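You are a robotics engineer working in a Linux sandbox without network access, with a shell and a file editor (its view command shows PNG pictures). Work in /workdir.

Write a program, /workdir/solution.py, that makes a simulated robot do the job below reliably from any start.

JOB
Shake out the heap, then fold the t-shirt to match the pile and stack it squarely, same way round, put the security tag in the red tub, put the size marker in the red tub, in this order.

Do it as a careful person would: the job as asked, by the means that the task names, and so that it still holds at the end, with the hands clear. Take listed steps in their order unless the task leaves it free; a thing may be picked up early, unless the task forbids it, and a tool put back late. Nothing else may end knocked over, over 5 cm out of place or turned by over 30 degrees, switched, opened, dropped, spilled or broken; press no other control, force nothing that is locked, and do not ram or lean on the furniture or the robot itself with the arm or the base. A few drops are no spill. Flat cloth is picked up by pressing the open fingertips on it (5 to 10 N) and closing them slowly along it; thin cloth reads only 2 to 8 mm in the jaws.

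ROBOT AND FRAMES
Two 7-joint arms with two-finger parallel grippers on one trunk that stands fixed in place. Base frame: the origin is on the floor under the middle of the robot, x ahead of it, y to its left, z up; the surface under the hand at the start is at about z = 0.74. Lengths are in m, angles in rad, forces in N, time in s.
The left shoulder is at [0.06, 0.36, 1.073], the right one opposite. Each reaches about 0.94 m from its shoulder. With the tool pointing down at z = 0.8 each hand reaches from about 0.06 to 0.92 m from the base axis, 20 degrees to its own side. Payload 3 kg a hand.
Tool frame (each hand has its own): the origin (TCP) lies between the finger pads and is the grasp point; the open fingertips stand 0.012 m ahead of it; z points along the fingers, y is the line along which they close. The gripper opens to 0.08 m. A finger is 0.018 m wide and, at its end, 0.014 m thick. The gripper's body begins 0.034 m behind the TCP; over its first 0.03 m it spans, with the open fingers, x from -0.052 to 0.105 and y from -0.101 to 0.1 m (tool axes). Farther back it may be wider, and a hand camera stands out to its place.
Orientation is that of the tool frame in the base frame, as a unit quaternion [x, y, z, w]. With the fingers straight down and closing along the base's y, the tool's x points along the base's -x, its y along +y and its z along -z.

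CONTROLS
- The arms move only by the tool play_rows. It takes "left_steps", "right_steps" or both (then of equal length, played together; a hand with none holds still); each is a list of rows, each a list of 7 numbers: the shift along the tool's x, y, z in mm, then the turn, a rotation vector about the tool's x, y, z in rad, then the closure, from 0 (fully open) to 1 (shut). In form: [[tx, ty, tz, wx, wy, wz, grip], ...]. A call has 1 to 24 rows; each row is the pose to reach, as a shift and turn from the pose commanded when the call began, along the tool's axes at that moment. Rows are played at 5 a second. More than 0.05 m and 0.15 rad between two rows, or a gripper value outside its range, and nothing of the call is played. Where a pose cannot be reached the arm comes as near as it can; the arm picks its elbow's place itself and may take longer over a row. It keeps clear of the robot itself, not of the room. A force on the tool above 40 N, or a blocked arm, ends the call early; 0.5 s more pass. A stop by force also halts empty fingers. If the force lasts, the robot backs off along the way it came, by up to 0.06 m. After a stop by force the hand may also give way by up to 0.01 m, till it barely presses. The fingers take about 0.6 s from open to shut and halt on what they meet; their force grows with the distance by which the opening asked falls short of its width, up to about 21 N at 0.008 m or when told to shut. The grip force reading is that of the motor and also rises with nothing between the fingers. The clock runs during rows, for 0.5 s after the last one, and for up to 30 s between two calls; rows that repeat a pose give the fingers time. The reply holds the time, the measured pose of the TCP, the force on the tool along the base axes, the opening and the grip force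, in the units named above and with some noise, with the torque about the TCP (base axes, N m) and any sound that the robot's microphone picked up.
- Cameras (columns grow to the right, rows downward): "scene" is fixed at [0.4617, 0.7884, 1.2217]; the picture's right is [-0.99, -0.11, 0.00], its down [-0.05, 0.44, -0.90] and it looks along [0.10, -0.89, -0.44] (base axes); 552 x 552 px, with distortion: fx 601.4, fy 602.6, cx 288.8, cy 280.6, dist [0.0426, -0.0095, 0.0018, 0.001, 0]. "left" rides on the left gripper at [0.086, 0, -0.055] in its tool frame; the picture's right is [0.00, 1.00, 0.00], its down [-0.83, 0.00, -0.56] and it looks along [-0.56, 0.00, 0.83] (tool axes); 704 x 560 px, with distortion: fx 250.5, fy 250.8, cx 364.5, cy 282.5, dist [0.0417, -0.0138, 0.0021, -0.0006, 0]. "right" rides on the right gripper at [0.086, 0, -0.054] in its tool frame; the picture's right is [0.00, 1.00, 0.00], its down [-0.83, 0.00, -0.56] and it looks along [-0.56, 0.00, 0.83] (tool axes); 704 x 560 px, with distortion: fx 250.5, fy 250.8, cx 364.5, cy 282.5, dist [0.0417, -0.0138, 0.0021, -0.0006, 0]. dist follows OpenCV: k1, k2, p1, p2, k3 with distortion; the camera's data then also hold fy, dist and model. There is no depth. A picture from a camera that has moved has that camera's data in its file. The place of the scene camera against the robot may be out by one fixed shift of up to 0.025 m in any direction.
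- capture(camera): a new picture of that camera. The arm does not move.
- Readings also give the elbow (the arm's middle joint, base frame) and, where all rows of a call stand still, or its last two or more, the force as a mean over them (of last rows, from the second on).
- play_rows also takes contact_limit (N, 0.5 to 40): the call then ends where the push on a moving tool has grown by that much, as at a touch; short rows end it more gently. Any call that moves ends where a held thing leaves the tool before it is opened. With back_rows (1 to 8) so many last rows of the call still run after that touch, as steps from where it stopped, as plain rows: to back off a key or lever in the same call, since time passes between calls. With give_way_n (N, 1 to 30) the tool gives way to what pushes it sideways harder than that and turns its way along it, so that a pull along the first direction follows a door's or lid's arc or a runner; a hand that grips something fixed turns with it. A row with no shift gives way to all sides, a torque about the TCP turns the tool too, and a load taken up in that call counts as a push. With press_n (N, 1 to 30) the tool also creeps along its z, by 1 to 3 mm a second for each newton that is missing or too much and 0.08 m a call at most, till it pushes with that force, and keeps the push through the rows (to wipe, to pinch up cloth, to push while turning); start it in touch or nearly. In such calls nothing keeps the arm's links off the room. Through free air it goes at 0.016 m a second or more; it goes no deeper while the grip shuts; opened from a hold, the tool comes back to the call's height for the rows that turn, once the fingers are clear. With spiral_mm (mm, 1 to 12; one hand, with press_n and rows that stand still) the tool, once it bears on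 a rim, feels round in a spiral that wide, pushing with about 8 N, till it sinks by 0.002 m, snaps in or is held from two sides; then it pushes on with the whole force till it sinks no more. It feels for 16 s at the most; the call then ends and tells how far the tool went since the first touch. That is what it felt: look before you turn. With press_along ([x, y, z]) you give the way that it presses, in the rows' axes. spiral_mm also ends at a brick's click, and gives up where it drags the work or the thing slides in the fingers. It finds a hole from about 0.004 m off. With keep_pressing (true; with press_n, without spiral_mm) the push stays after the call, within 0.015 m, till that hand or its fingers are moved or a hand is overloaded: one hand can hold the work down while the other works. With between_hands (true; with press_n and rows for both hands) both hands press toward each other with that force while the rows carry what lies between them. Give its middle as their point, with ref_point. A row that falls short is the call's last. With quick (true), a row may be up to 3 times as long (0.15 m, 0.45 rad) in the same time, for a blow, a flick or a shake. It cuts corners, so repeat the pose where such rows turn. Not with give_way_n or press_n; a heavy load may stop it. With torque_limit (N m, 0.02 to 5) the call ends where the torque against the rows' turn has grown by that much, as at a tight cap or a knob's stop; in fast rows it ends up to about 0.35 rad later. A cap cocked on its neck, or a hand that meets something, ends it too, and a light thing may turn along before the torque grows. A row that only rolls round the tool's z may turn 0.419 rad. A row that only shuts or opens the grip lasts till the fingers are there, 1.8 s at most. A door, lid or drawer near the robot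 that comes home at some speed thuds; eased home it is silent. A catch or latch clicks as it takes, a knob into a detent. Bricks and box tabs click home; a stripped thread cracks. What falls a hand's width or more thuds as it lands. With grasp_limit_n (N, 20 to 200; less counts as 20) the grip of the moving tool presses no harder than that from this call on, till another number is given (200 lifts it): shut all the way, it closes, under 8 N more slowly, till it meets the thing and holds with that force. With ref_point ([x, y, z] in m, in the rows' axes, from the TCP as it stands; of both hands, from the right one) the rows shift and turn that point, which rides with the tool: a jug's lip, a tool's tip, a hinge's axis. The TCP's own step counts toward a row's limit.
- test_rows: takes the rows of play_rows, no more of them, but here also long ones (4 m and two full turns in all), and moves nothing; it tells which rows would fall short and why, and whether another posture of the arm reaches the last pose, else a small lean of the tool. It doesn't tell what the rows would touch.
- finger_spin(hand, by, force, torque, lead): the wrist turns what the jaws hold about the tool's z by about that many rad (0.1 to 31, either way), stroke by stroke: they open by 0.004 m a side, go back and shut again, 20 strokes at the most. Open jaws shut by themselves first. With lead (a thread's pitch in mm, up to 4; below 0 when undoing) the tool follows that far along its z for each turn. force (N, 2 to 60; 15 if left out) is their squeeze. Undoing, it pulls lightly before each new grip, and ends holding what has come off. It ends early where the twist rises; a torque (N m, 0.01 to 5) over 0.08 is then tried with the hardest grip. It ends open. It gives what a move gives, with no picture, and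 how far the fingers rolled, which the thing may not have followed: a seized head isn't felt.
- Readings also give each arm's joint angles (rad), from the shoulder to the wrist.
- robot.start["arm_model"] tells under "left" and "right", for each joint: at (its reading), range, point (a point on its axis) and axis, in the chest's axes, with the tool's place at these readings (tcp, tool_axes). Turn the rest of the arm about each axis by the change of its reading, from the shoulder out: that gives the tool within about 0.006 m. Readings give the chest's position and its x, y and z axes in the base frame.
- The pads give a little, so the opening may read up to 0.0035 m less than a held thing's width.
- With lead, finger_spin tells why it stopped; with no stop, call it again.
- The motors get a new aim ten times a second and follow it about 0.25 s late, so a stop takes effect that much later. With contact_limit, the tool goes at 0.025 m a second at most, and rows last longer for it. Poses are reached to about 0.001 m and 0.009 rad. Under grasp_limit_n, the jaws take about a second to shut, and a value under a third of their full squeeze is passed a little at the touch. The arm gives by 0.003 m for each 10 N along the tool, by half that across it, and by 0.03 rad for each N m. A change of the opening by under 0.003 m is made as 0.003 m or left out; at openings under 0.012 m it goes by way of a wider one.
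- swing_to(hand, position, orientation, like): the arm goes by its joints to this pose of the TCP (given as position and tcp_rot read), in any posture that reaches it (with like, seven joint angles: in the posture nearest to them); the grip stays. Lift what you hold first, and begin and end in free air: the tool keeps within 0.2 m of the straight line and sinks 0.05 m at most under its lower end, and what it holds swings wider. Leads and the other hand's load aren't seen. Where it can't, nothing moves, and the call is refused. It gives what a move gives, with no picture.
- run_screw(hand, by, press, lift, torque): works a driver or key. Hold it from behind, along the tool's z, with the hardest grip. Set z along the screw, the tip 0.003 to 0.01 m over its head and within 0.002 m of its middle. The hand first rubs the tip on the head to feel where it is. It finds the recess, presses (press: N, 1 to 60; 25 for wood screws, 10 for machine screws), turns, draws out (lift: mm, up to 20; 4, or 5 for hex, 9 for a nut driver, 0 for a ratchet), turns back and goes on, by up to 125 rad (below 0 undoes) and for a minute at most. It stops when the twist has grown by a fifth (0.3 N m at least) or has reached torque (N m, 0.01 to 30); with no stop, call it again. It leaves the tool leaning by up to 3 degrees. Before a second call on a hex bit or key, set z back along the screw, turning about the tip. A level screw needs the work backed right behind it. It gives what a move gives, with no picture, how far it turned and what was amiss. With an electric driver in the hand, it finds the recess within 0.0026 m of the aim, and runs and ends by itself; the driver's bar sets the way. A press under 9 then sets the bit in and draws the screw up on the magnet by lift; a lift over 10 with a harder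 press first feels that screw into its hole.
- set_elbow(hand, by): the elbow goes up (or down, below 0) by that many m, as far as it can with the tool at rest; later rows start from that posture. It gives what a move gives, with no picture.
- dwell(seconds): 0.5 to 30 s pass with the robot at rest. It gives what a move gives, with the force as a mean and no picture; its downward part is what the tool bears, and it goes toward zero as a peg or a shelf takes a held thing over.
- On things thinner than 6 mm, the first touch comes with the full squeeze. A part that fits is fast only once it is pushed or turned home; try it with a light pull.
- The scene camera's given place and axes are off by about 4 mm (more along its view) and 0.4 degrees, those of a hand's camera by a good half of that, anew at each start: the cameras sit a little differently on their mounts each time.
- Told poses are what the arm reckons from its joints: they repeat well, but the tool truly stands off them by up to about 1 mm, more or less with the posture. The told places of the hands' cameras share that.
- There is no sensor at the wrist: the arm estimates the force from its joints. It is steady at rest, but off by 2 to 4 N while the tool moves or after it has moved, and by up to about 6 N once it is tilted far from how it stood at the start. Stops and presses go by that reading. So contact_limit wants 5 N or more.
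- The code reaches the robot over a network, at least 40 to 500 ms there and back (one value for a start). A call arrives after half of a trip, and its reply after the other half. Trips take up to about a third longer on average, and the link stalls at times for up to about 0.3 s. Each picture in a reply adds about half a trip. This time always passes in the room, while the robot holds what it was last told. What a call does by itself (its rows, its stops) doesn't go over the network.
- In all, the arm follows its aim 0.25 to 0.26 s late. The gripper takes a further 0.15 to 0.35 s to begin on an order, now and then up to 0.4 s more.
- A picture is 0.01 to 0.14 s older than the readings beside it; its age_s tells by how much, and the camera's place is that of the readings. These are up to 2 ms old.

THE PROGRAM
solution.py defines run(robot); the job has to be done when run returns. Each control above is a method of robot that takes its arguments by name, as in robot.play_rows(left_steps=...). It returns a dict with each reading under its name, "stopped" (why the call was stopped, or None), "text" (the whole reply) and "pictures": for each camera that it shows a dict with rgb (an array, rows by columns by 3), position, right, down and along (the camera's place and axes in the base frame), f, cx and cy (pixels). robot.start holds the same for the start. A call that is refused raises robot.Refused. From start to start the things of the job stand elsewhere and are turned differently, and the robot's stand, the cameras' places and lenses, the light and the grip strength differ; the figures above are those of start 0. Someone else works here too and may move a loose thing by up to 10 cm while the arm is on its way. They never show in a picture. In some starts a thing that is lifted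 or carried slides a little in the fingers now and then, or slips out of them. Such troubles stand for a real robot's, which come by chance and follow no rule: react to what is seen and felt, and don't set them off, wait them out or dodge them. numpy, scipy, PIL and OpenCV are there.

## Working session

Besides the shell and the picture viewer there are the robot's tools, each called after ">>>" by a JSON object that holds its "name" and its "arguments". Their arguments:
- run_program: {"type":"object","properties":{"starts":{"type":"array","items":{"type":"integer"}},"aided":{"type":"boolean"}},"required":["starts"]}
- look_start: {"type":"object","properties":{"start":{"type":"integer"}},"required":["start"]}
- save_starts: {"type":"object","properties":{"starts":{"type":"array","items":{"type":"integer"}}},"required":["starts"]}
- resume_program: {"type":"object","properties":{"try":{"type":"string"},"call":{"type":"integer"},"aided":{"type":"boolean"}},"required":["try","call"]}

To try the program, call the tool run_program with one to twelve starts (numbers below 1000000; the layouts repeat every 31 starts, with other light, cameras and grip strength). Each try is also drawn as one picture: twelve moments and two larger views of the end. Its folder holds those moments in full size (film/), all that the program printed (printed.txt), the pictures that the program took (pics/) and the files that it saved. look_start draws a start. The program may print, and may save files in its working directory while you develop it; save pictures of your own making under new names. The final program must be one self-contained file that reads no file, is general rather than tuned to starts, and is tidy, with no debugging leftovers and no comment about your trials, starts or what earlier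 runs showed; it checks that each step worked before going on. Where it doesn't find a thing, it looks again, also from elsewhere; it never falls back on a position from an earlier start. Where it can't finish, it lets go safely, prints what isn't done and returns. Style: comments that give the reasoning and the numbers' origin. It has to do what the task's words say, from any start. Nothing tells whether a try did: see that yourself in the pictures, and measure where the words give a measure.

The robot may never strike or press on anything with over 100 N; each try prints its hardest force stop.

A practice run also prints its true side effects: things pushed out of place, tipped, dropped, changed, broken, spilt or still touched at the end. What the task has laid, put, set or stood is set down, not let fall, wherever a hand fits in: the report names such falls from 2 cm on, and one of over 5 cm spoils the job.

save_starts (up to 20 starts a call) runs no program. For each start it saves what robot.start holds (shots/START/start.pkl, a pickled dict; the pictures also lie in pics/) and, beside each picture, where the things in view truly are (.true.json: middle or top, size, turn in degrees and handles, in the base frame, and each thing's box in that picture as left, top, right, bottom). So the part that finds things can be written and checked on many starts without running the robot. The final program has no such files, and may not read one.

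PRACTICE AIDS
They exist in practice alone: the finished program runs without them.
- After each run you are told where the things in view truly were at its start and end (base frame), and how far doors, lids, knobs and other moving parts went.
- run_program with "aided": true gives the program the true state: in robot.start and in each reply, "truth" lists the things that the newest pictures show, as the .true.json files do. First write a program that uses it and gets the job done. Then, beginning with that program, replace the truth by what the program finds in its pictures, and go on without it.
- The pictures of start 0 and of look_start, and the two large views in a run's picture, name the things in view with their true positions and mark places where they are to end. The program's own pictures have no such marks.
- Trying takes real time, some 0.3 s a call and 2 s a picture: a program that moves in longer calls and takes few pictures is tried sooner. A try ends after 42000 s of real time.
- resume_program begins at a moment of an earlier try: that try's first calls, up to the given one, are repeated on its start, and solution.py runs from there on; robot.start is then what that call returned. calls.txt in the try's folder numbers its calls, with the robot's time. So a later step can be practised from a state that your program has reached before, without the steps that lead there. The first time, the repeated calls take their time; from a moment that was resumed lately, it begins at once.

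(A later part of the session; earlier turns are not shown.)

```bash
cd /workdir && sed -n 1,420p src/c_job.py
```

```text
# ---------------------------------------------------------------- the work place


def swung(point, angle):
    """A point turned about the right shoulder, so that it stays as far within that arm's reach."""
    pivot = SHOULDER["right"][:2]
    return pivot + turn(angle * UP)[:2, :2] @ (np.array(point) - pivot)


class Line:
    """A track for two hands that hold the shirt side by side.

    The right hand's runs from `far` inward to the table's edge, between the pile and the limit of its reach.
    `drift` bends the tracks to the left; `skew` turns the pair at the near end, till it is parallel to the edge.
    """

    def __init__(self, far, direction, swing, drift=0.0, skew=0.0):
        self.far = swung(far, swing)
        self.inward = heading(direction + swing)
        self.across = left_of(-self.inward)
        self.drift, self.skew = drift, skew

    def point(self, run, width=0.0):
        between = heading(bearing(self.across) + np.interp(run, (0.22, 0.43), (0, self.skew)))
        return self.far + run * (self.inward + self.drift * self.across) + width * between


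class Table:
    """Where the pile and the table's edge are, and the looks and single moves that the steps are made of."""

    def __init__(self, arms):
        self.arms = arms
        self.pile = None
        self.left_turn = 0.0  # the left hand's yaw at which the cloth runs untwisted to the right hand
        self.set_edge(NOMINAL_EDGE)

    def set_edge(self, edge):
        """Lay out the work places. They lie about 0.72 left of the right shoulder and swing with the edge."""
        self.edge = edge
        swing = -max(edge - NOMINAL_EDGE - 0.005, 0) / 0.72
        self.station = swung([0.445, 0.40], swing)  # where the right hand can pinch, clear of the pile
        self.wide_line = Line([0.665, 0.24], 2.741, swing, drift=0.08)
        self.hem_line = Line([0.70, 0.25], 2.678, swing / 2, skew=0.3)
        self.fold_line = Line([0.70, 0.25], 2.678, swing / 2, drift=-0.04)

    def picture_from(self, position):
        """A picture from the left hand, leant back so that its camera, which looks 0.6 askew, sees more below."""
        position, here = np.array(position), self.arms.position("left")
        rise = [(at(here, 0.85),)] if here[2] < 0.85 else []
        self.arms.move(left=rise + [(position, reaching("left", position, tool(0, -0.25)), OPEN, 0.1)])
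        return self.arms.look("left")

    def survey(self, y=0.55):
        """The shirt on the table; if it isn't seen, look again from farther left."""
        try:
            return Cloth(self.picture_from([0.66, y, 1.12]), self.pile, self.edge)
        except Mishap:
            return Cloth(self.picture_from([0.58, y + 0.2, 1.15]), self.pile, self.edge)

    def locate_pile(self):
        """Measure the pile from right above, where an error in its height does no harm."""
        guesses = [self.pile.centre] if self.pile else []
        for guess in guesses + [np.array([0.58, y]) for y in (0.1, 0.25, -0.05)]:
            for _ in range(2):
                pile = find_pile(self.picture_from(at(guess + [0.07, 0], 1.07)))
                if pile is None:
                    break
                if length(pile.centre - guess) < 0.04:
                    self.pile = pile
                    log("pile", pile.centre.round(3), round(bearing(pile.along), 3), round(pile.long, 3), round(pile.wide, 3), T_pile())  #dev
                    return
                guess = pile.centre
        raise Mishap("the pile was not found")

    def locate_edge(self):
        self.set_edge(find_edge(self.picture_from([0.56, 0.3, 1.05]), NOMINAL_EDGE + 0.02, 0.06))
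        log("edge", self.edge)  #dev

    def pile_left(self):
        return self.pile.corners()[:, 1].max()

    # Postures drift over long series of rows, so the arms go back to known ones by their joints.

    def park_right(self):
        self.arms.swing("right", [0.45, -0.28, 1.05], FINGERS_DOWN, [0, 0, 0, 2.2, 0, 0.95, 0])

    def ready_right(self, angle=0.65):
        position = at(SHOULDER["right"][:2] + 0.66 * heading(angle), 0.99)
        self.arms.swing("right", position, stretched_right(position, 0.6), [angle - 0.1, 0.6, 0, 1.8, -0.3, 0.3, -2.7])

    def home_left(self, y=0.4):
        self.arms.swing("left", [0.6, y, 1.12], tool(0, -0.25), [-0.05, 0.4, 0, 1.4, 0, 1.6, -0.05])

    def move_right(self, position, pace=0.03):
        position = np.array(position)
        self.arms.move(right=[(position, stretched_right(position), None, pace)])

    def holds(self, hand):
        """Shut on nothing, the jaws read 0.0005 at most."""
        if DRY: return self.arms.grip[hand] == SHUT  #dev
        return self.arms.grip[hand] == SHUT and self.arms.gap(hand) > 0.0009

    def check_hold(self, *hands):
        for hand in hands:
            if not self.holds(hand):
                raise Mishap(f"the shirt is not in the {hand} hand")

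    def press(self, hand, poses):
        """Play poses while bearing down on the cloth with 7 N, the middle of the range for a pinch."""
        self.arms.play({hand: poses}, press_n=7, press_along=list(map(float, poses[0][1].T @ -UP)))

    def pinch(self, hand, xy, rot, gap, floor=TABLE_Z):
        """Set the fingertips on flat cloth `gap` apart and close them; tells whether they took it."""
        arms, grip, back = self.arms, opening(gap), -rot[:, 2]
        lower_edge = 0.009 * np.sign(np.round(rot[2, 0], 2)) * rot[:, 0]  # leaning fingers touch with an edge
        touch = at(xy, floor + 0.004) + FINGERTIP * back + lower_edge
        arms.move(**{hand: [(touch + 0.1 * back, rot, grip, 0.1), (touch + 0.025 * back,),
                            (touch + 0.003 * back, None, None, 0.012)]})
        here = arms.position(hand)
        self.press(hand, [(here, rot, grip)] * 4 + [(here, rot, SHUT)])
        log("pinch", hand[0], T_what(xy), f"g{arms.gap(hand) * 1000:.1f}")  #dev
        return self.holds(hand) and arms.gap(hand) < 0.02

    def pinch_left(self, xy, closing, gap=0.04, later=0.0, travel=(0, 0)):
        """Pinch in a posture from which the hand can then turn by `later` and move by `travel`."""
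        yaw = left_yaw(xy, closing, later)
        self.left_turn = yaw + later
        return self.pinch("left", xy, left_tool(yaw, at(xy, 0.755), at(xy + travel, 0.768)), gap)

    def right_can_pinch(self, xy):
        """The place must be at the far end of that arm's reach, on the table, with the gripper's body off the pile."""
        body = xy + np.array([[0.072, -0.08], [0.0, -0.045]])
        return (0.79 < length(xy - SHOULDER["right"][:2]) < 0.866 and length(xy - self.station) < 0.12
                and xy[0] > self.edge + 0.008 and self.pile.outside(body).min() > 0.012)

    def pinch_right(self, xy, gap):
        lean = np.interp(length(xy - SHOULDER["right"][:2]), (0.8, 0.86), (0.3, 0.6))
        return self.pinch("right", xy, stretched_right(at(xy, 0), lean), gap)

    def pinch_outline(self, choose, cloth=None, paired=False):
        """Pinch, with the left hand, the point of the outline that `choose` picks; after a miss, look again.

        With `paired` the right hand holds the shirt too, and the two are going to lift it side by side.
        """
        for attempt in range(4):
            cloth = cloth or self.survey()
            point = choose(cloth)
            on_table = cloth.points[cloth.points[:, 0] > self.edge + 0.03]
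            if point[0] < self.edge + 0.004 and attempt < 2 and len(on_table):
                # It hangs over the edge, where there is nothing to press on: draw it up first.
                self.stroke(on_table[length(on_table - point).argmin()], np.array([0.08, 0.0]))
            else:
                from_right = point - self.arms.position("right")[:2]
                if length(from_right) < 0.2:
                    raise Mishap("the place to pinch is too near the other hand")
                later = wrap(bearing(self.hem_line.across) - bearing(from_right)) if paired else 0.0
                inward = cloth.inward(point)
                if self.pinch_left(point + (0.014 + 0.004 * attempt) * inward, inward, later=later):
                    return point
                self.arms.move(left=[(None, None, AJAR)])
            cloth = None
        raise Mishap("the cloth could not be pinched")

    def stroke(self, xy, shift, spin=0.0, gap=0.03, closing=None, floor=TABLE_Z):
        """Slide cloth over the table, and turn it by `spin`, under the left hand's open fingertips."""
        arms, grip = self.arms, opening(gap)
        yaw = left_yaw(xy, left_of(shift) if closing is None else closing, spin)
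        rot = left_tool(yaw, at(xy, 0.755), at(xy + shift, 0.755))
        arms.move(left=[(at(xy, 0.85), rot, grip, 0.1), (at(xy, floor + 0.035),),
                        (at(xy, floor + 0.019), None, None, 0.012)])
        z = arms.position("left")[2]
        # Three still rows let the push build up before the slide begins.
        shares = [0] * 3 + list(np.linspace(0, 1, int(max(length(shift) / 0.015, abs(spin) / 0.05)) + 2)) + [1]
        self.press("left", [(at(xy + k * shift, z), turn(k * spin * UP) @ rot, grip) for k in shares])
        log("stroke", xy.round(2), shift.round(2), round(spin, 2))  #dev

    def release(self, **wipes):
        """Open a little, move the fingers on by `wipes` to lay the pinched tuft flat, and lift them off."""
        arms = self.arms
        arms.move(**{hand: [(None, None, opening(0.0225))] for hand in wipes})
        ends = {hand: arms.position(hand) + at(wipe, 0) for hand, wipe in wipes.items()}
        arms.move(**{hand: [(end, None, None, 0.012), (end - 0.09 * arms.rotation(hand)[:, 2],)]
                     for hand, end in ends.items()})

    def shake(self, xy, drop):
        """Lift cloth that hangs `drop` long from the left hand clear of the table, and jerk it down and up twice."""
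        top = at(xy, TABLE_Z + drop + 0.04)
        rot = reaching("left", top + 0.02 * UP, tool(-0.6))
        here = self.arms.position("left")
        self.arms.move(left=[(at(here, max(here[2], 0.9)), None, None, 0.05), (top, rot, None, 0.08)])
        jerks = (-0.1, -0.1, 0.02, 0.02, -0.1, -0.1, 0, 0, 0, 0)
        self.arms.play({"left": [(top + dz * UP, rot, SHUT) for dz in jerks]}, quick=True)
        self.check_hold("left")

    def shake_and_trail(self, drop=LONGEST_HANG):
        """Shake the shirt and lay it down drawn out, away from the pile. Returns where the held end lies.

        What hung lowest is then the other end, and lies free to be pinched alone.
        """
        start = np.array([0.56, min(self.pile_left() + 0.06, 0.3)])
        way = unit(np.array([0.1, 1.0]))
        self.shake(start, drop)
        end = at(start + (drop + 0.07) * way, 0.77)
        self.arms.move(left=[(at(start + 0.11 * way, TABLE_Z + drop - 0.02),),
                             (end - at(0.03 * way, 0), reaching("left", end, tool(-0.6)), None, 0.06), (end,),
                             (None, None, AJAR)])
        return end[:2]

    def release_right(self):
        """Open the right hand just above the laid shirt and draw it back over the pile."""
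        arms = self.arms
        arms.move(right=[(None, None, AJAR)])
        here = arms.position("right")
        back = here - 0.05 * arms.rotation("right")[:, 2]
        clear = at(here[:2] - 0.13 * unit((here - SHOULDER["right"])[:2]), 0.95)
        arms.move(right=[(back, None, None, 0.03), (clear, stretched_right(clear, 0.25), None, 0.07)])
        self.ready_right()

    def withdraw(self):
        """From any state, bring both hands up and clear; a shirt that is still held is laid on the table."""
        arms = self.arms
        holder = next((hand for hand in SIDE if self.holds(hand)), None)
        arms.move(**{hand: [(None, None, min(arms.grip[hand], 0.5))] for hand in SIDE if hand != holder})
        backs = {hand: arms.position(hand) - 0.04 * arms.rotation(hand)[:, 2] for hand in SIDE}
        arms.move(**{hand: [(back, None, None, 0.02), (at(back, max(back[2], 0.95)),)] for hand, back in backs.items()})
        if holder == "right":
            self.home_left(0.75)
            for position in (at(arms.position("right"), 1.2), [0.5, 0.43, 1.2], [0.5, 0.43, 1.0], [0.55, 0.36, 0.81]):
                self.move_right(position, 0.045)
            self.release_right()
        self.park_right()
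        self.home_left()
        if holder == "left":
            arms.move(left=[(at(self.shake_and_trail(), 0.9),)])

    def pair_pose(self, line, run, z, width):
        """The right and the left hand's pose at this distance along a line."""
        right, left = at(line.point(run), z), at(line.point(run, width), z)
        return (right, stretched_right(right), SHUT), (left, reaching("left", left, tool(self.left_turn)), SHUT)

    def pair_to(self, line, width, *stops, pace=0.045):
        """Carry the shirt in both hands through stops (distance along the line, height)."""
        poses = [self.pair_pose(line, run, z, width) for run, z in stops]
        self.arms.move(right=[(*right, pace) for right, _ in poses], left=[(*left, pace) for _, left in poses])

    def lift_pair(self, width):
        arms = self.arms
        right, left = self.pair_pose(self.hem_line, 0.22, HANGING_Z, width)
        lifted = {hand: at(arms.position(hand), max(arms.position(hand)[2], 0.88)) for hand in SIDE}
        arms.move(right=[(lifted["right"], None, None, 0.06), (*right, 0.06)],
                  left=[(lifted["left"], None, None, 0.06), (*left, 0.06)])
        self.check_hold("left", "right")

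    def lay_pair(self, line, width, runs, heights):
        """Lay the hanging shirt out. The hands travel farther than they sink, so that it is drawn smooth."""
        stops = [(np.interp(k, (0, 1), runs), np.interp(k ** 1.25, (0, 1), heights)) for k in np.linspace(0, 1, 14)[1:]]
        self.pair_to(line, width, *stops, pace=0.048)


# ---------------------------------------------------------------- step 1: shake out


def shake_out_heap(table):
    """Grip the heap in its middle, deeper after a miss, shake it, and take it again by a corner that then shows."""
    arms = table.arms
    for height in (0.072, 0.05, 0.03):  # the heap is about 0.1 high, and widest at half of that
        picture = table.picture_from([0.72, table.pile.centre[1] + 0.3, 1.1])
        centre = Cloth(picture, table.pile, table.edge, TABLE_Z + 0.045).points.mean(0)
        log("heap", centre.round(3), T_shirt())  #dev
        arms.move(left=[(at(centre, 0.9), reaching("left", at(centre, 0.9), tool()), opening(0.056), 0.1),
                        (at(centre, TABLE_Z + height), None, None, 0.03), (None, None, SHUT)])
        if table.holds("left"):
            released = table.shake_and_trail(0.36)  # held by its middle, the shirt hangs shorter
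            table.pinch_outline(lambda cloth: cloth.best(
                0.5 * cloth.outline[:, 0] - cloth.cover - (length(cloth.outline - released) < 0.1)))
            return
        arms.move(left=[(None, None, AJAR)])
    raise Mishap("the heap could not be gripped")


def take_far_end(table):
    """Shake, and take the end that hung lowest, till the shirt hangs 0.38 long, as it does only from a corner."""
    for _ in range(3):
        released = table.shake_and_trail()
        end = table.pinch_outline(lambda cloth: cloth.best(length(cloth.outline - released) - 0.15 * cloth.cover))
        if length(end - released) > 0.38:
            return


def hand_over(table):
    """The right hand takes the cloth just below the left fingertips. The hands lean apart, to clear each other."""
    arms = table.arms
    meet = np.array([0.55, 0.36, 0.975])
    out = unit(meet[:2] - SHOULDER["right"][:2])
    giving, taking = tool(bearing(out) - np.pi, 0.9), stretched_right(meet, 1.1)
    grasp = meet + 0.018 * giving[:, 2] - 0.016 * UP + 0.004 * taking[:, 2]
    back = -at(out, 0)
    arms.move(left=[(meet, giving, None, 0.05), (None,)],
              right=[(grasp + 0.2 * back + 0.03 * UP, taking, 0.2, 0.05), (grasp + 0.1 * back, None, None, 0.1)])
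    arms.move(right=[(grasp + 0.04 * back,), (grasp, None, None, 0.02), (None, None, SHUT)])
    log("handover", f"g{arms.gap('right') * 1000:.1f}")  #dev
    table.check_hold("right")
    arms.move(left=[(None, None, AJAR)])
    arms.move(left=[(meet - 0.07 * giving[:, 2],), ([0.63, 0.56, 1.1], tool(-1.0), OPEN, 0.1)])


def hold_diagonal(table):
    """Pass the held corner to the right hand, trailing the shirt, and pinch the opposite corner at its tail."""
    table.shake(np.array([0.62, 0.7]), LONGEST_HANG + 0.01)
    table.ready_right(1.0)
    hand_over(table)
    table.move_right([0.54, 0.28, 0.93])
    T_force("right")  #dev
    held = table.arms.position("right")[:2]
    table.pinch_outline(lambda cloth: cloth.best(
        length(cloth.outline - held) - 0.1 * cloth.cover - (cloth.outline[:, 1] < 0.45)), paired=True)


def pull_taut(table):
    """Lift the shirt by both hands and part them till it pulls with 5 N. Returns the width to hold it at."""
    arms = table.arms

    def apart():
        return length(arms.position("left") - arms.position("right"))

    start = np.clip(apart() - 0.04, 0.22, 0.35)  # nearer than 0.22 the hands would meet
    table.lift_pair(start)
    if DRY: return 0.41  #dev
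    widths = np.arange(start + 0.006, 0.42, 0.006)
    arms.play({"left": [table.pair_pose(table.hem_line, 0.22, HANGING_Z, w)[1] for w in widths]}, contact_limit=5)
    log("taut", round(start, 2), round(apart(), 3), "stop" * bool(arms.state["stopped"]))  #dev
    table.check_hold("left", "right")
    return max(0.22, apart() - (0.03 if arms.state["stopped"] else 0.005))


def lay_wide(table):
    """Lay the shirt down stretched between the hands; only the left lets go.

    Returns the cloth as it lies, and whether it is spread: the hem straight, and the body deep on both sides.
    """
    line, width = table.wide_line, pull_taut(table)
    table.pair_to(line, width, *[(0.34, HANGING_Z)] * 3, (0.33, 1.10))
    table.lay_pair(line, width, (0.33, 0.0), (1.10, 0.83))
    here = table.arms.position("left")
    rot = reaching("left", at(here, 0.77), tool(table.left_turn))
    table.arms.move(left=[(at(here, 0.768 + 0.1 * length(rot[:2, 2])), rot, None, 0.03)])  # higher if it leans
    table.release(left=0.02 * line.across)
    cloth = table.survey()
    across, depth = (cloth.points - line.far) @ line.across, (cloth.points - line.far) @ line.inward
    right, left = (depth[abs(across - place) < 0.03].max(initial=0) for place in (0.08, width - 0.08))
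    log("wide area", round(cloth.area, 3), "depths", round(right, 2), round(left, 2), "hem", round(fit_hem(cloth).misfit, 3))  #dev
    return cloth, min(right, left) > 0.15 and fit_hem(cloth).misfit < 0.012


def open_out(table):
    """From a corner in the left hand, get the shirt spread on the table with its hem toward the robot.

    A diagonal joins a sleeve and a hem corner. If the right hand has the sleeve, the other sleeve comes to lie
    at the near left. If it has the hem corner, that is the other hem corner, and a sleeve hangs lowest from it.
    """
    line = table.wide_line

    def near_left(cloth):
        return cloth.corner(line.inward + 0.9 * line.across)

    for _ in range(5):
        T_cap()  #dev
        hold_diagonal(table)
        cloth, spread = lay_wide(table)
        blunt = cloth.cover[length(cloth.outline - near_left(cloth)).argmin()] > 0.35  # a fold, not a corner
        if not spread and not blunt:
            table.pinch_outline(near_left, cloth, paired=True)
            _, spread = lay_wide(table)
        table.release_right()
        if spread:
            return
        table.park_right()
        if blunt:
            log("blunt")  #dev
            table.pinch_outline(lambda cloth: cloth.best(cloth.outline @ line.inward - 0.5 * cloth.cover))
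        else:
            table.pinch_outline(near_left)
            take_far_end(table)
    raise Mishap("the shirt did not open out")


# ---------------------------------------------------------------- step 2: fold


def take_hem(table):
    """Pinch both hem corners, 0.013 inside their edges, after sliding the right one into that hand's reach."""
    for _ in range(6):
        cloth = table.survey()
        fit = fit_hem(cloth)
        right, left = (cloth.corner(side * fit.side - fit.up, fit.point(0, 0.15 * side)) for side in (-1, 1))
        log("hem", round(fit.misfit, 3), right.round(3), left.round(3))  #dev
        if fit.misfit > 0.06:
            raise Mishap("the hem does not lie free")
        across = unit(left - right)
        up = -left_of(across)
        spot = right + 0.013 * up + 0.012 * across
        shift = table.station - spot
        if table.right_can_pinch(spot):
            if table.pinch_right(spot, 0.036):
                break
            table.release(right=(0, 0))
            table.ready_right()
        # Cloth can only be pulled, so each stroke starts on the side toward which the corner is to go.
        elif shift @ across > 0.015 and spot[0] > table.edge + 0.008:
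            table.stroke(left + 0.025 * (up - across), (shift @ across + 0.005) * across)
        elif shift @ up > 0:
            table.stroke(right + 0.07 * up + 0.03 * across, shift + 0.01 * up)
        else:
            table.stroke(right + 0.025 * (up + across), shift)
    else:
        raise Mishap("the right hem corner could not be pinched")
    later = wrap(bearing(table.hem_line.across) - bearing(across))
    for inset in (0.013, 0.02):
```

```bash
cd /workdir && sed -n 420,780p src/c_job.py
```

```text
    for inset in (0.013, 0.02):
        if table.pinch_left(left + inset * up - 0.012 * across, up, 0.036, later):
            return
        table.release(left=(0, 0))
    raise Mishap("the left hem corner could not be pinched")


def lay_by_hem(table):
    """Hang the shirt in front of the table and draw it up over the edge, which strokes the sleeves out flat."""
    line = table.hem_line
    table.lift_pair(HEM_HOLD)
    table.pair_to(line, HEM_HOLD, *[(0.44, HANGING_Z)] * 4, (0.43, 1.05))
    T_force("both")  #dev
    table.lay_pair(line, HEM_HOLD, (0.43, 0.012), (1.05, OVER_PILE_Z))
    table.check_hold("left", "right")


def put_down_hem(table):
    line = table.hem_line
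    right, _ = table.pair_pose(line, 0.012, 0.78 if table.pile_left() < line.far[1] - 0.03 else OVER_PILE_Z, HEM_HOLD)
    _, left = table.pair_pose(line, 0.0, 0.768, HEM_HOLD)
    table.arms.move(right=[(*right, 0.02)], left=[(*left, 0.02)])
    table.release(left=-0.025 * line.inward, right=0.025 * heading(-0.9))
    table.move_right([0.55, 0.05, 0.98], 0.07)
    table.park_right()


def fold_in_half(table):
    """Carry the hem back over to the neck. If the front lies up, lay it down again instead and return False.

    Two thirds of the way over, the right camera looks down on the collar and sees both its side and its place.
    """
    line = table.fold_line
    arc = [(0.012 + 0.32 * (1 - np.cos(a)) / 2, np.interp(a, (0, np.pi), (OVER_PILE_Z, 0.778)) + 0.12 * np.sin(a))
           for a in np.linspace(0, np.pi, 17)]
    table.pair_to(line, HEM_HOLD, *arc[1:11])
    picture = table.arms.look("right")
    neck = find_neck(picture, line.point(0.385, HEM_HOLD / 2), line.inward)
    front, _ = front_neckline(picture, neck - 0.02 * line.inward, line.inward)
    log("seams", round(float(front), 3), T_face(), "seen", neck.round(3), "nominal", line.point(0.385, HEM_HOLD / 2).round(3))  #dev
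    if ANYFACE: front = 0  #dev
    if front > SEAM_SHOWS:
        table.pair_to(line, HEM_HOLD, *arc[9::-1])
        put_down_hem(table)
        return False
    # The pinched 0.03 of hem falls forward. It is to end another 0.03 short of the neck, level with the shoulders.
    direction = bearing(line.inward) + 0.01
    far = neck - (arc[-1][0] + 0.06) * heading(direction) + HEM_HOLD / 2 * left_of(heading(direction))
    table.pair_to(Line(far, direction, 0.0), HEM_HOLD, *arc[11:])
    table.check_hold("left", "right")
    table.release(left=0.035 * line.inward, right=0.035 * line.inward)
    table.move_right([0.5, 0.15, 0.98], 0.07)
    table.park_right()
    return True


def draw_onto_table(table):
    """Slide the halved shirt till no sleeve overhangs the edge or lies by the pile. Returns the cloth and its fit."""
    for _ in range(5):
        cloth = table.survey(0.5)
        fit = Fit(cloth, half_template, np.pi + np.arange(-0.7, 0.4, 0.02), 0.08)
        skew, size = wrap(bearing(fit.up) - np.pi), fit.local(cloth.points)[0].max()
        log("fit", round(fit.misfit, 3), fit.point(0.21).round(3), round(skew, 2), "size", round(size, 3), "area", round(cloth.area, 3))  #dev
        if fit.misfit > 0.08 or not 0.2 < size < 0.26:
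            raise Mishap("the shirt is not folded in half")
        overhang = table.edge - min(fit.point(0.2, BODY_HALF)[0], fit.point(size, 0.05)[0])
        # The outer finger needs 0.036 between the pile and the two ends of the cuff.
        crowding = 0.036 - min(table.pile.outside(fit.point(*end)) for end in ((0.035, 0.2), (0.13, 0.245)))
        if overhang < 0.003 and crowding < 0.008:
            return cloth, fit
        spin = np.clip(-skew, -0.35, 0.35)  # squaring it takes one sleeve off the edge, the other toward the pile
        shift = np.array([max(overhang + 0.02 - 0.1 * spin, 0.005), max(crowding + 0.01 + 0.08 * spin, 0.01)])
        table.stroke(fit.point(0.05, -0.02), shift, spin, FULL_GAP, fit.side, TABLE_Z + 0.004)
    raise Mishap("the shirt could not be drawn onto the table")


def fold_over(table, edge, travel, height, low):
    """Pinch a point of the outline and carry it over the cloth in an arc of this height, down to z = `low`."""
    way = unit(travel)
    for inset in (0.014, 0.019, 0.024):
        if table.pinch_left(edge + inset * way, way, 0.03, travel=travel):
            break
        table.release(left=(0, 0))
    else:
        raise Mishap("a sleeve could not be pinched")
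    start = table.arms.position("left")
    angles = np.linspace(0, np.pi, max(7, int(length(travel) / 0.018)))[1:]
    table.arms.move(left=[(at(start[:2] + travel * (1 - np.cos(a)) / 2,
                              np.interp(a, (0, np.pi), (start[2], low)) + height * np.sin(a)),) for a in angles])
    table.check_hold("left")
    table.release(left=min(0.045, 0.4 * length(travel) + 0.01) * way)


def fold_sides(table):
    """Fold each side in by its sleeve, which takes both layers of the body along."""
    cloth, fit = draw_onto_table(table)
    # Centre the folds on the collar, whose two tips stand out about 0.055 either side of the middle.
    up, side = fit.local(cloth.points)
    tips = [side[np.argmax(np.where(abs(s * side - 0.055) < 0.035, up + 0.15 * s * side, 0))] for s in (1, -1)]
    fit.origin = fit.point(0, np.clip(np.mean(tips), -0.015, 0.015))
    half = PACKET_HALF - 0.006  # a fold bulges out that far beyond its line
    for sign, low in ((1, 0.773), (-1, 0.784)):  # the second sleeve is let go on top of the first
        up, side = fit.local(cloth.points)
        cuff = cloth.points[np.argmax(np.where((up > 0.075) & (up < 0.12), sign * side, 0))]
        depth = sign * fit.local(cuff)[1] - half
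        # A mirror image would travel twice the depth, but the pinch and the bend use up 0.047 of cloth. Less is
        # used where the sleeve lies tucked in, so that the body's own edge is pinched.
        used = np.interp(depth + half, (0.183, 0.197), (0.028, 0.047))
        fold_over(table, cuff, -(2 * depth - used) * sign * fit.side, 0.55 * depth - 0.006, low)
        cloth = table.survey(0.5)
        up, side = fit.local(cloth.outline)
        log("profile", sign, round(depth, 3), round(half, 3), [int(1000 * (sign * side)[abs(up - h) < 0.015].max(initial=-0.1)) for h in (0.02, 0.07, 0.12, 0.17)])  #dev
        edge = (sign * side)[(up > 0.05) & (up < 0.17)].max(initial=0)
        if edge > PACKET_HALF + 0.035:
            raise Mishap("a sleeve did not fold in")
        half -= np.clip(0.7 * (edge - PACKET_HALF), -0.02, 0.02)  # the second fold makes up for the first one's error


def fold(table):
    """From a corner in the left hand to a packet that lies on its front."""
    for _ in range(3):
        open_out(table)
        take_hem(table)
        lay_by_hem(table)
        if fold_in_half(table):
            fold_sides(table)
            return
        # With the other sleeve in the right hand, the shirt comes to lie the other way up.
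        table.pinch_outline(lambda cloth: cloth.corner(0.3 * table.hem_line.inward + table.hem_line.across))
    raise Mishap("the shirt does not come to lie on its front")


# ---------------------------------------------------------------- step 3: stack


class Packet:
    """The folded shirt on its way from the table to the pile.

    A pinch from above would take only its top layers, so it is taken by its faces where it overhangs the table.
    """

    OVERHANG = 0.055  # enough for the fingers' length of 0.046, and too little to pull the packet down
    SPLAY = 0.35

    def __init__(self, table):
        self.table, self.arms = table, table.arms
        self.y = self.skew = self.size = self.width = None

    def slide_to_edge(self):
        """Slide and turn the packet till it lies square with its shoulders over the edge, where both hands reach."""
        table = self.table
        goal_y = max(0.455, table.pile_left() + 0.125)
        for _ in range(6):
            picture = table.picture_from([table.edge + 0.14, goal_y, 1.03])
            table.set_edge(find_edge(picture, table.edge, 0.015))
            cloth = Cloth(picture, table.pile, table.edge, TABLE_Z + 0.012)
            fit = Fit(cloth, packet_template, np.pi + np.arange(-0.7, 0.5, 0.02), PACKET_LENGTH / 2)
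            up, side = fit.local(cloth.points)
            shoulders = abs(abs(side) - 0.066) < 0.015
            # It spreads by 0.005 to 0.02 on the pile, and must then be within 0.025 of the pile's width.
            self.width = np.ptp(side)
            if fit.misfit > 0.15 or not 0.16 < self.width < 0.205:
                raise Mishap("the shirt is not folded to the pile's shape")
            crease, top = np.percentile(up[shoulders], (1, 99))
            self.size = self.size or top - crease  # measured at the first look, before its end droops
            end, self.skew = fit.point(crease + self.size), wrap(bearing(fit.up) - np.pi)
            goal = np.array([table.edge - self.OVERHANG, goal_y])
            log("packet", round(fit.misfit, 3), "skew", round(self.skew, 2), "size", round(top - crease, 3), round(np.ptp(side), 3), "off", (end - goal).round(3), "edge", round(table.edge, 3))  #dev
            if abs(self.skew) < 0.07 and abs(end[0] - goal[0]) < 0.008 and abs(end[1] - goal[1]) < 0.015:
                self.y, self.size = end[1], self.size + end[0] - goal[0]
                return
            middle = end - 0.115 * fit.up
            table.stroke(middle, goal + [0.115, 0] - middle, -self.skew, FULL_GAP, fit.side, TABLE_Z + 0.008)
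        raise Mishap("the folded shirt could not be slid to the table's edge")

    # A stop for the two hands is (point midway between them, yaw, pitch, pace).

    def at_edge(self, inward, z, pace=0.012, pitch=1.0, aside=0.0):
        return np.array([self.table.edge + inward, self.y + aside, z]), 0.0, pitch, pace

    def over_pile(self, along, above, pace=0.02, pitch=0.0):
        """The hands keep a little to the right: the outer flap spreads to the left, the more the shorter it is."""
        pile = self.table.pile
        xy = pile.centre + along * pile.along - np.interp(self.width, (0.17, 0.182), (0.003, 0.008)) * pile.across
        return at(xy, PILE_TOP + above), bearing(pile.along) - self.skew, pitch, pace

    @staticmethod
    def pose(hand, stop, apart, splay=SPLAY):
        middle, yaw, pitch, _ = stop
        return middle + at(SIDE[hand] * apart / 2 * left_of(heading(yaw)), 0), splayed(hand, yaw, pitch, splay)

    def move(self, grip, *stops, wider=0.0, splay=SPLAY):
        # Each grip goes 0.023 inside a side fold, where it pins the flap too; 0.132 is the hands' least.
        apart = np.clip(self.width - 0.046, 0.132, 0.15) + wider
        self.arms.move(**{hand: [(*self.pose(hand, stop, apart, splay), grip, stop[3]) for stop in stops]
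                          for hand in SIDE})

    def swing_to_edge(self, hand, posture):
        """Whether the arm finds a way into this posture depends on where it ends, so offer it several places."""
        for inward, z, apart in ((-0.05, 0.86, 0.22), (-0.03, 0.88, 0.2), (-0.01, 0.86, 0.28), (0.02, 0.9, 0.24),
                                 (-0.04, 0.83, 0.18)):
            try:
                return self.arms.swing(hand, *self.pose(hand, self.at_edge(inward, z), apart), posture)
            except Mishap:
                log("refused", hand)  #dev
                continue
        raise Mishap(f"the {hand} arm found no way to the table's edge")

    def take(self):
        """Scoop the drooping shoulders up on the lower fingers, follow them in over the edge, and shut."""
        arms, edge = self.arms, self.at_edge
        arms.move(left=[([0.55, 0.6, 1.05], tool(-0.8), OPEN, 0.1)])
        # With the elbows out, both arms get from here to the pile within their joints' ranges.
        self.swing_to_edge("right", [1.75, 1.1, -0.7, 1.4, -0.8, 0.2, 0.65])
        self.swing_to_edge("left", [-2.15, 1.25, 0.85, 2.65, -0.3, -0.1, -3.0])
        self.move(OPEN, edge(-0.055, 0.84, 0.03), edge(-0.055, 0.8, 0.03), edge(-0.049, 0.764, 0.02))
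        arms.look("left")  #dev
        # On this path the lower fingertip rounds the table's edge some 0.005 clear of it.
        self.move(OPEN, edge(-0.03, 0.749), edge(-0.015, 0.751), edge(0.001, 0.765), edge(0.002, 0.785),
                  edge(0.016, 0.799))
        arms.look("left")  #dev
        arms.move(**{hand: [(None, None, SHUT)] for hand in SIDE})
        log("packet gaps", arms.gap("left"), arms.gap("right"))  #dev
        for hand in SIDE:
            if arms.gap(hand) < 0.0055:  # all layers read 0.006 to 0.01; while one hand holds, the other goes deeper
                deeper = arms.position(hand) + 0.012 * arms.rotation(hand)[:, 2]
                arms.move(**{hand: [(None, None, opening(0.04))]})
                arms.move(**{hand: [(deeper, None, None, 0.006), (None, None, SHUT)]})
                log("again", hand, arms.gap(hand))  #dev
        self.table.check_hold("left", "right")

    def drape(self):
        """Hang the packet over the pile's near edge and lay it down taut, turning about its crease."""
        edge, over = self.at_edge, self.over_pile
        self.move(SHUT, edge(0.03, 0.86, 0.02, 0.65, -0.01), edge(0.04, 0.95, 0.02, 0.3, -0.04),
                  edge(0.04, 1.03, 0.03, 0.1, -0.08), *[over(-0.09, 0.265, 0.03)] * 2)
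        # The overhang is in the fingers, and the bend under their tips uses up another 0.013.
        crease, radius = np.array([0.007 - self.size / 2, 0.012]), self.size - self.OVERHANG - 0.013
        arc = [crease + radius * heading(angle) for angle in np.linspace(1.9, 0.18, 10)]
        self.move(SHUT, *[over(arc[0][0], 0.225, 0.015)] * 3)
        T_snap(self.arms, "hang")  #dev
        self.table.check_hold("left", "right")
        self.move(SHUT, *[over(*point, 0.016) for point in arc])
        T_snap(self.arms, "laid")  #dev
        # The shoulders stand upright in the jaws, and the near fingers wipe them over. Opened, the hands need a
        # little more room between them.
        along, above = arc[-1]
        self.move(opening(0.036), over(along, above))
        self.move(opening(0.036), over(along + 0.072, 0.035, 0.012, 0.15), over(along + 0.072, 0.1, 0.04, 0.15),
                  wider=0.006, splay=self.SPLAY + 0.04)
        self.arms.move(right=[(self.arms.position("right") + [-0.08, -0.12, 0.08],)])
        self.table.park_right()
        T_snap(self.arms, "wiped")  #dev

    def smooth_collar(self):
        """The collar lay between the hands and may still stand up. Pass over it at the packet's height of 0.02."""
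        stops = [self.over_pile(along, above, pace, 0.15) for along, above, pace in (
            (0.03, 0.09, 0.04), (0.045, 0.044, 0.02), (0.12, 0.032, 0.012), (0.12, 0.13, 0.04))]
        self.arms.move(left=[(*self.pose("left", stop, 0.01), opening(0.014), stop[3]) for stop in stops])
        self.table.home_left()


def collar_in_place(table, z):
    """Whether a front neckline shows at this height in the middle of the pile's far end.

    On a neatly folded shirt it dips to 0.042 from the centre.
    """
    pile = table.pile
    neck = pile.centre + 0.07 * pile.along
    front, seam = front_neckline(table.picture_from(at(neck + [0.04, 0], 0.97)), neck, pile.along, z)
    astray = seam - (pile.centre + 0.042 * pile.along)
    log("seam", round(float(front), 3), np.round([astray @ pile.along, astray @ pile.across], 3))  #dev
    return front > SEAM_SHOWS and max(abs(astray @ pile.along), abs(astray @ pile.across)) < TOLERANCE


def lies_beside_pile(table):
    try:
        return table.survey(0.45).area > 0.02  # even a tight heap covers that much
    except Mishap:
        return False


def stack_flaw(table):
    """What is wrong with the stack, seen from above, or None. A fold is widest at half its height of 0.026."""
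    pile = table.pile
    view = TopView(table.picture_from(at(pile.centre + [0.07, 0], 1.07)), pile.centre, (0.2, 0.2), PILE_TOP + 0.013)
    collar_shows = collar_in_place(table, PILE_TOP + 0.026)
    if lies_beside_pile(table):  # from above, the bare pile would pass for a good stack
        return "the shirt is not on the pile"
    T_snap(table.arms, "end")  #dev
    blobs = view.blobs(view.blue(), 0.02)
    if not blobs:
        return "the pile is not where it was"
    points = view.xy[blobs[0]]
    box = Box(points)
    fill = len(points) * view.cell ** 2 / (box.long * box.wide)  # about 0.9, as the shoulders slope
    if pile.outside(points).max() > TOLERANCE or box.wide > PILE_WIDTH + TOLERANCE or fill < 0.85:
        return "the shirt does not lie squarely on the pile"
    return None if collar_shows else "the collar does not show in the middle on top"


def take_off_pile(table):
    """Pinch the shirt's chest, which is loose enough to come up alone, and lay the shirt beside the pile."""
    for along in (0.03, 0.0, 0.06):
        if table.pinch("left", table.pile.centre + along * table.pile.along, tool(-0.6), 0.05, PILE_TOP + 0.008):
            table.arms.move(left=[(at(table.arms.position("left"), 1.1), None, None, 0.03)])
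            table.shake_and_trail(0.4)
            return
        table.release(left=(0, 0))
    raise Mishap("the shirt could not be taken off the pile")


def fold_and_stack(table):
    """Steps 1 to 3. After a mishap or a poor stack, shake the shirt out again, for about half an hour in all."""
    table.park_right()
    table.locate_pile()
    if not collar_in_place(table, PILE_TOP):
        print("The pile shows no collar at its far end, so the shirt may not come to lie the same way round.")
    table.locate_edge()
    carried = False  # whether the shirt has been carried over the pile, so that it may lie there
    for attempt in range(1, ATTEMPTS + 1):
        last = attempt == ATTEMPTS or table.arms.state["time"] > 1400  # an attempt takes about 400 s
        try:
            if attempt == 1:
                shake_out_heap(table)
            else:
                table.withdraw()
                if carried and not lies_beside_pile(table):
                    take_off_pile(table)
                    table.locate_pile()
                table.pinch_outline(lambda cloth: cloth.best(0.3 * cloth.outline[:, 0] - cloth.cover))
                take_far_end(table)
            carried = False
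            fold(table)
            table.locate_pile()
            packet = Packet(table)
            packet.slide_to_edge()
            packet.take()
            T_force("packet")  #dev
            carried = True
            packet.drape()
            packet.smooth_collar()
            trouble = stack_flaw(table)
            T_force("checked")  #dev
            log("flaw", trouble)  #dev
        except Mishap as mishap:
            log("MISHAP", mishap)  #dev
            if last:
                raise
            trouble = mishap
        if trouble is None:
            return
        if last:
            print(f"Not done as asked: {trouble}.")
            return
        print(f"Beginning again because {trouble}.")
```

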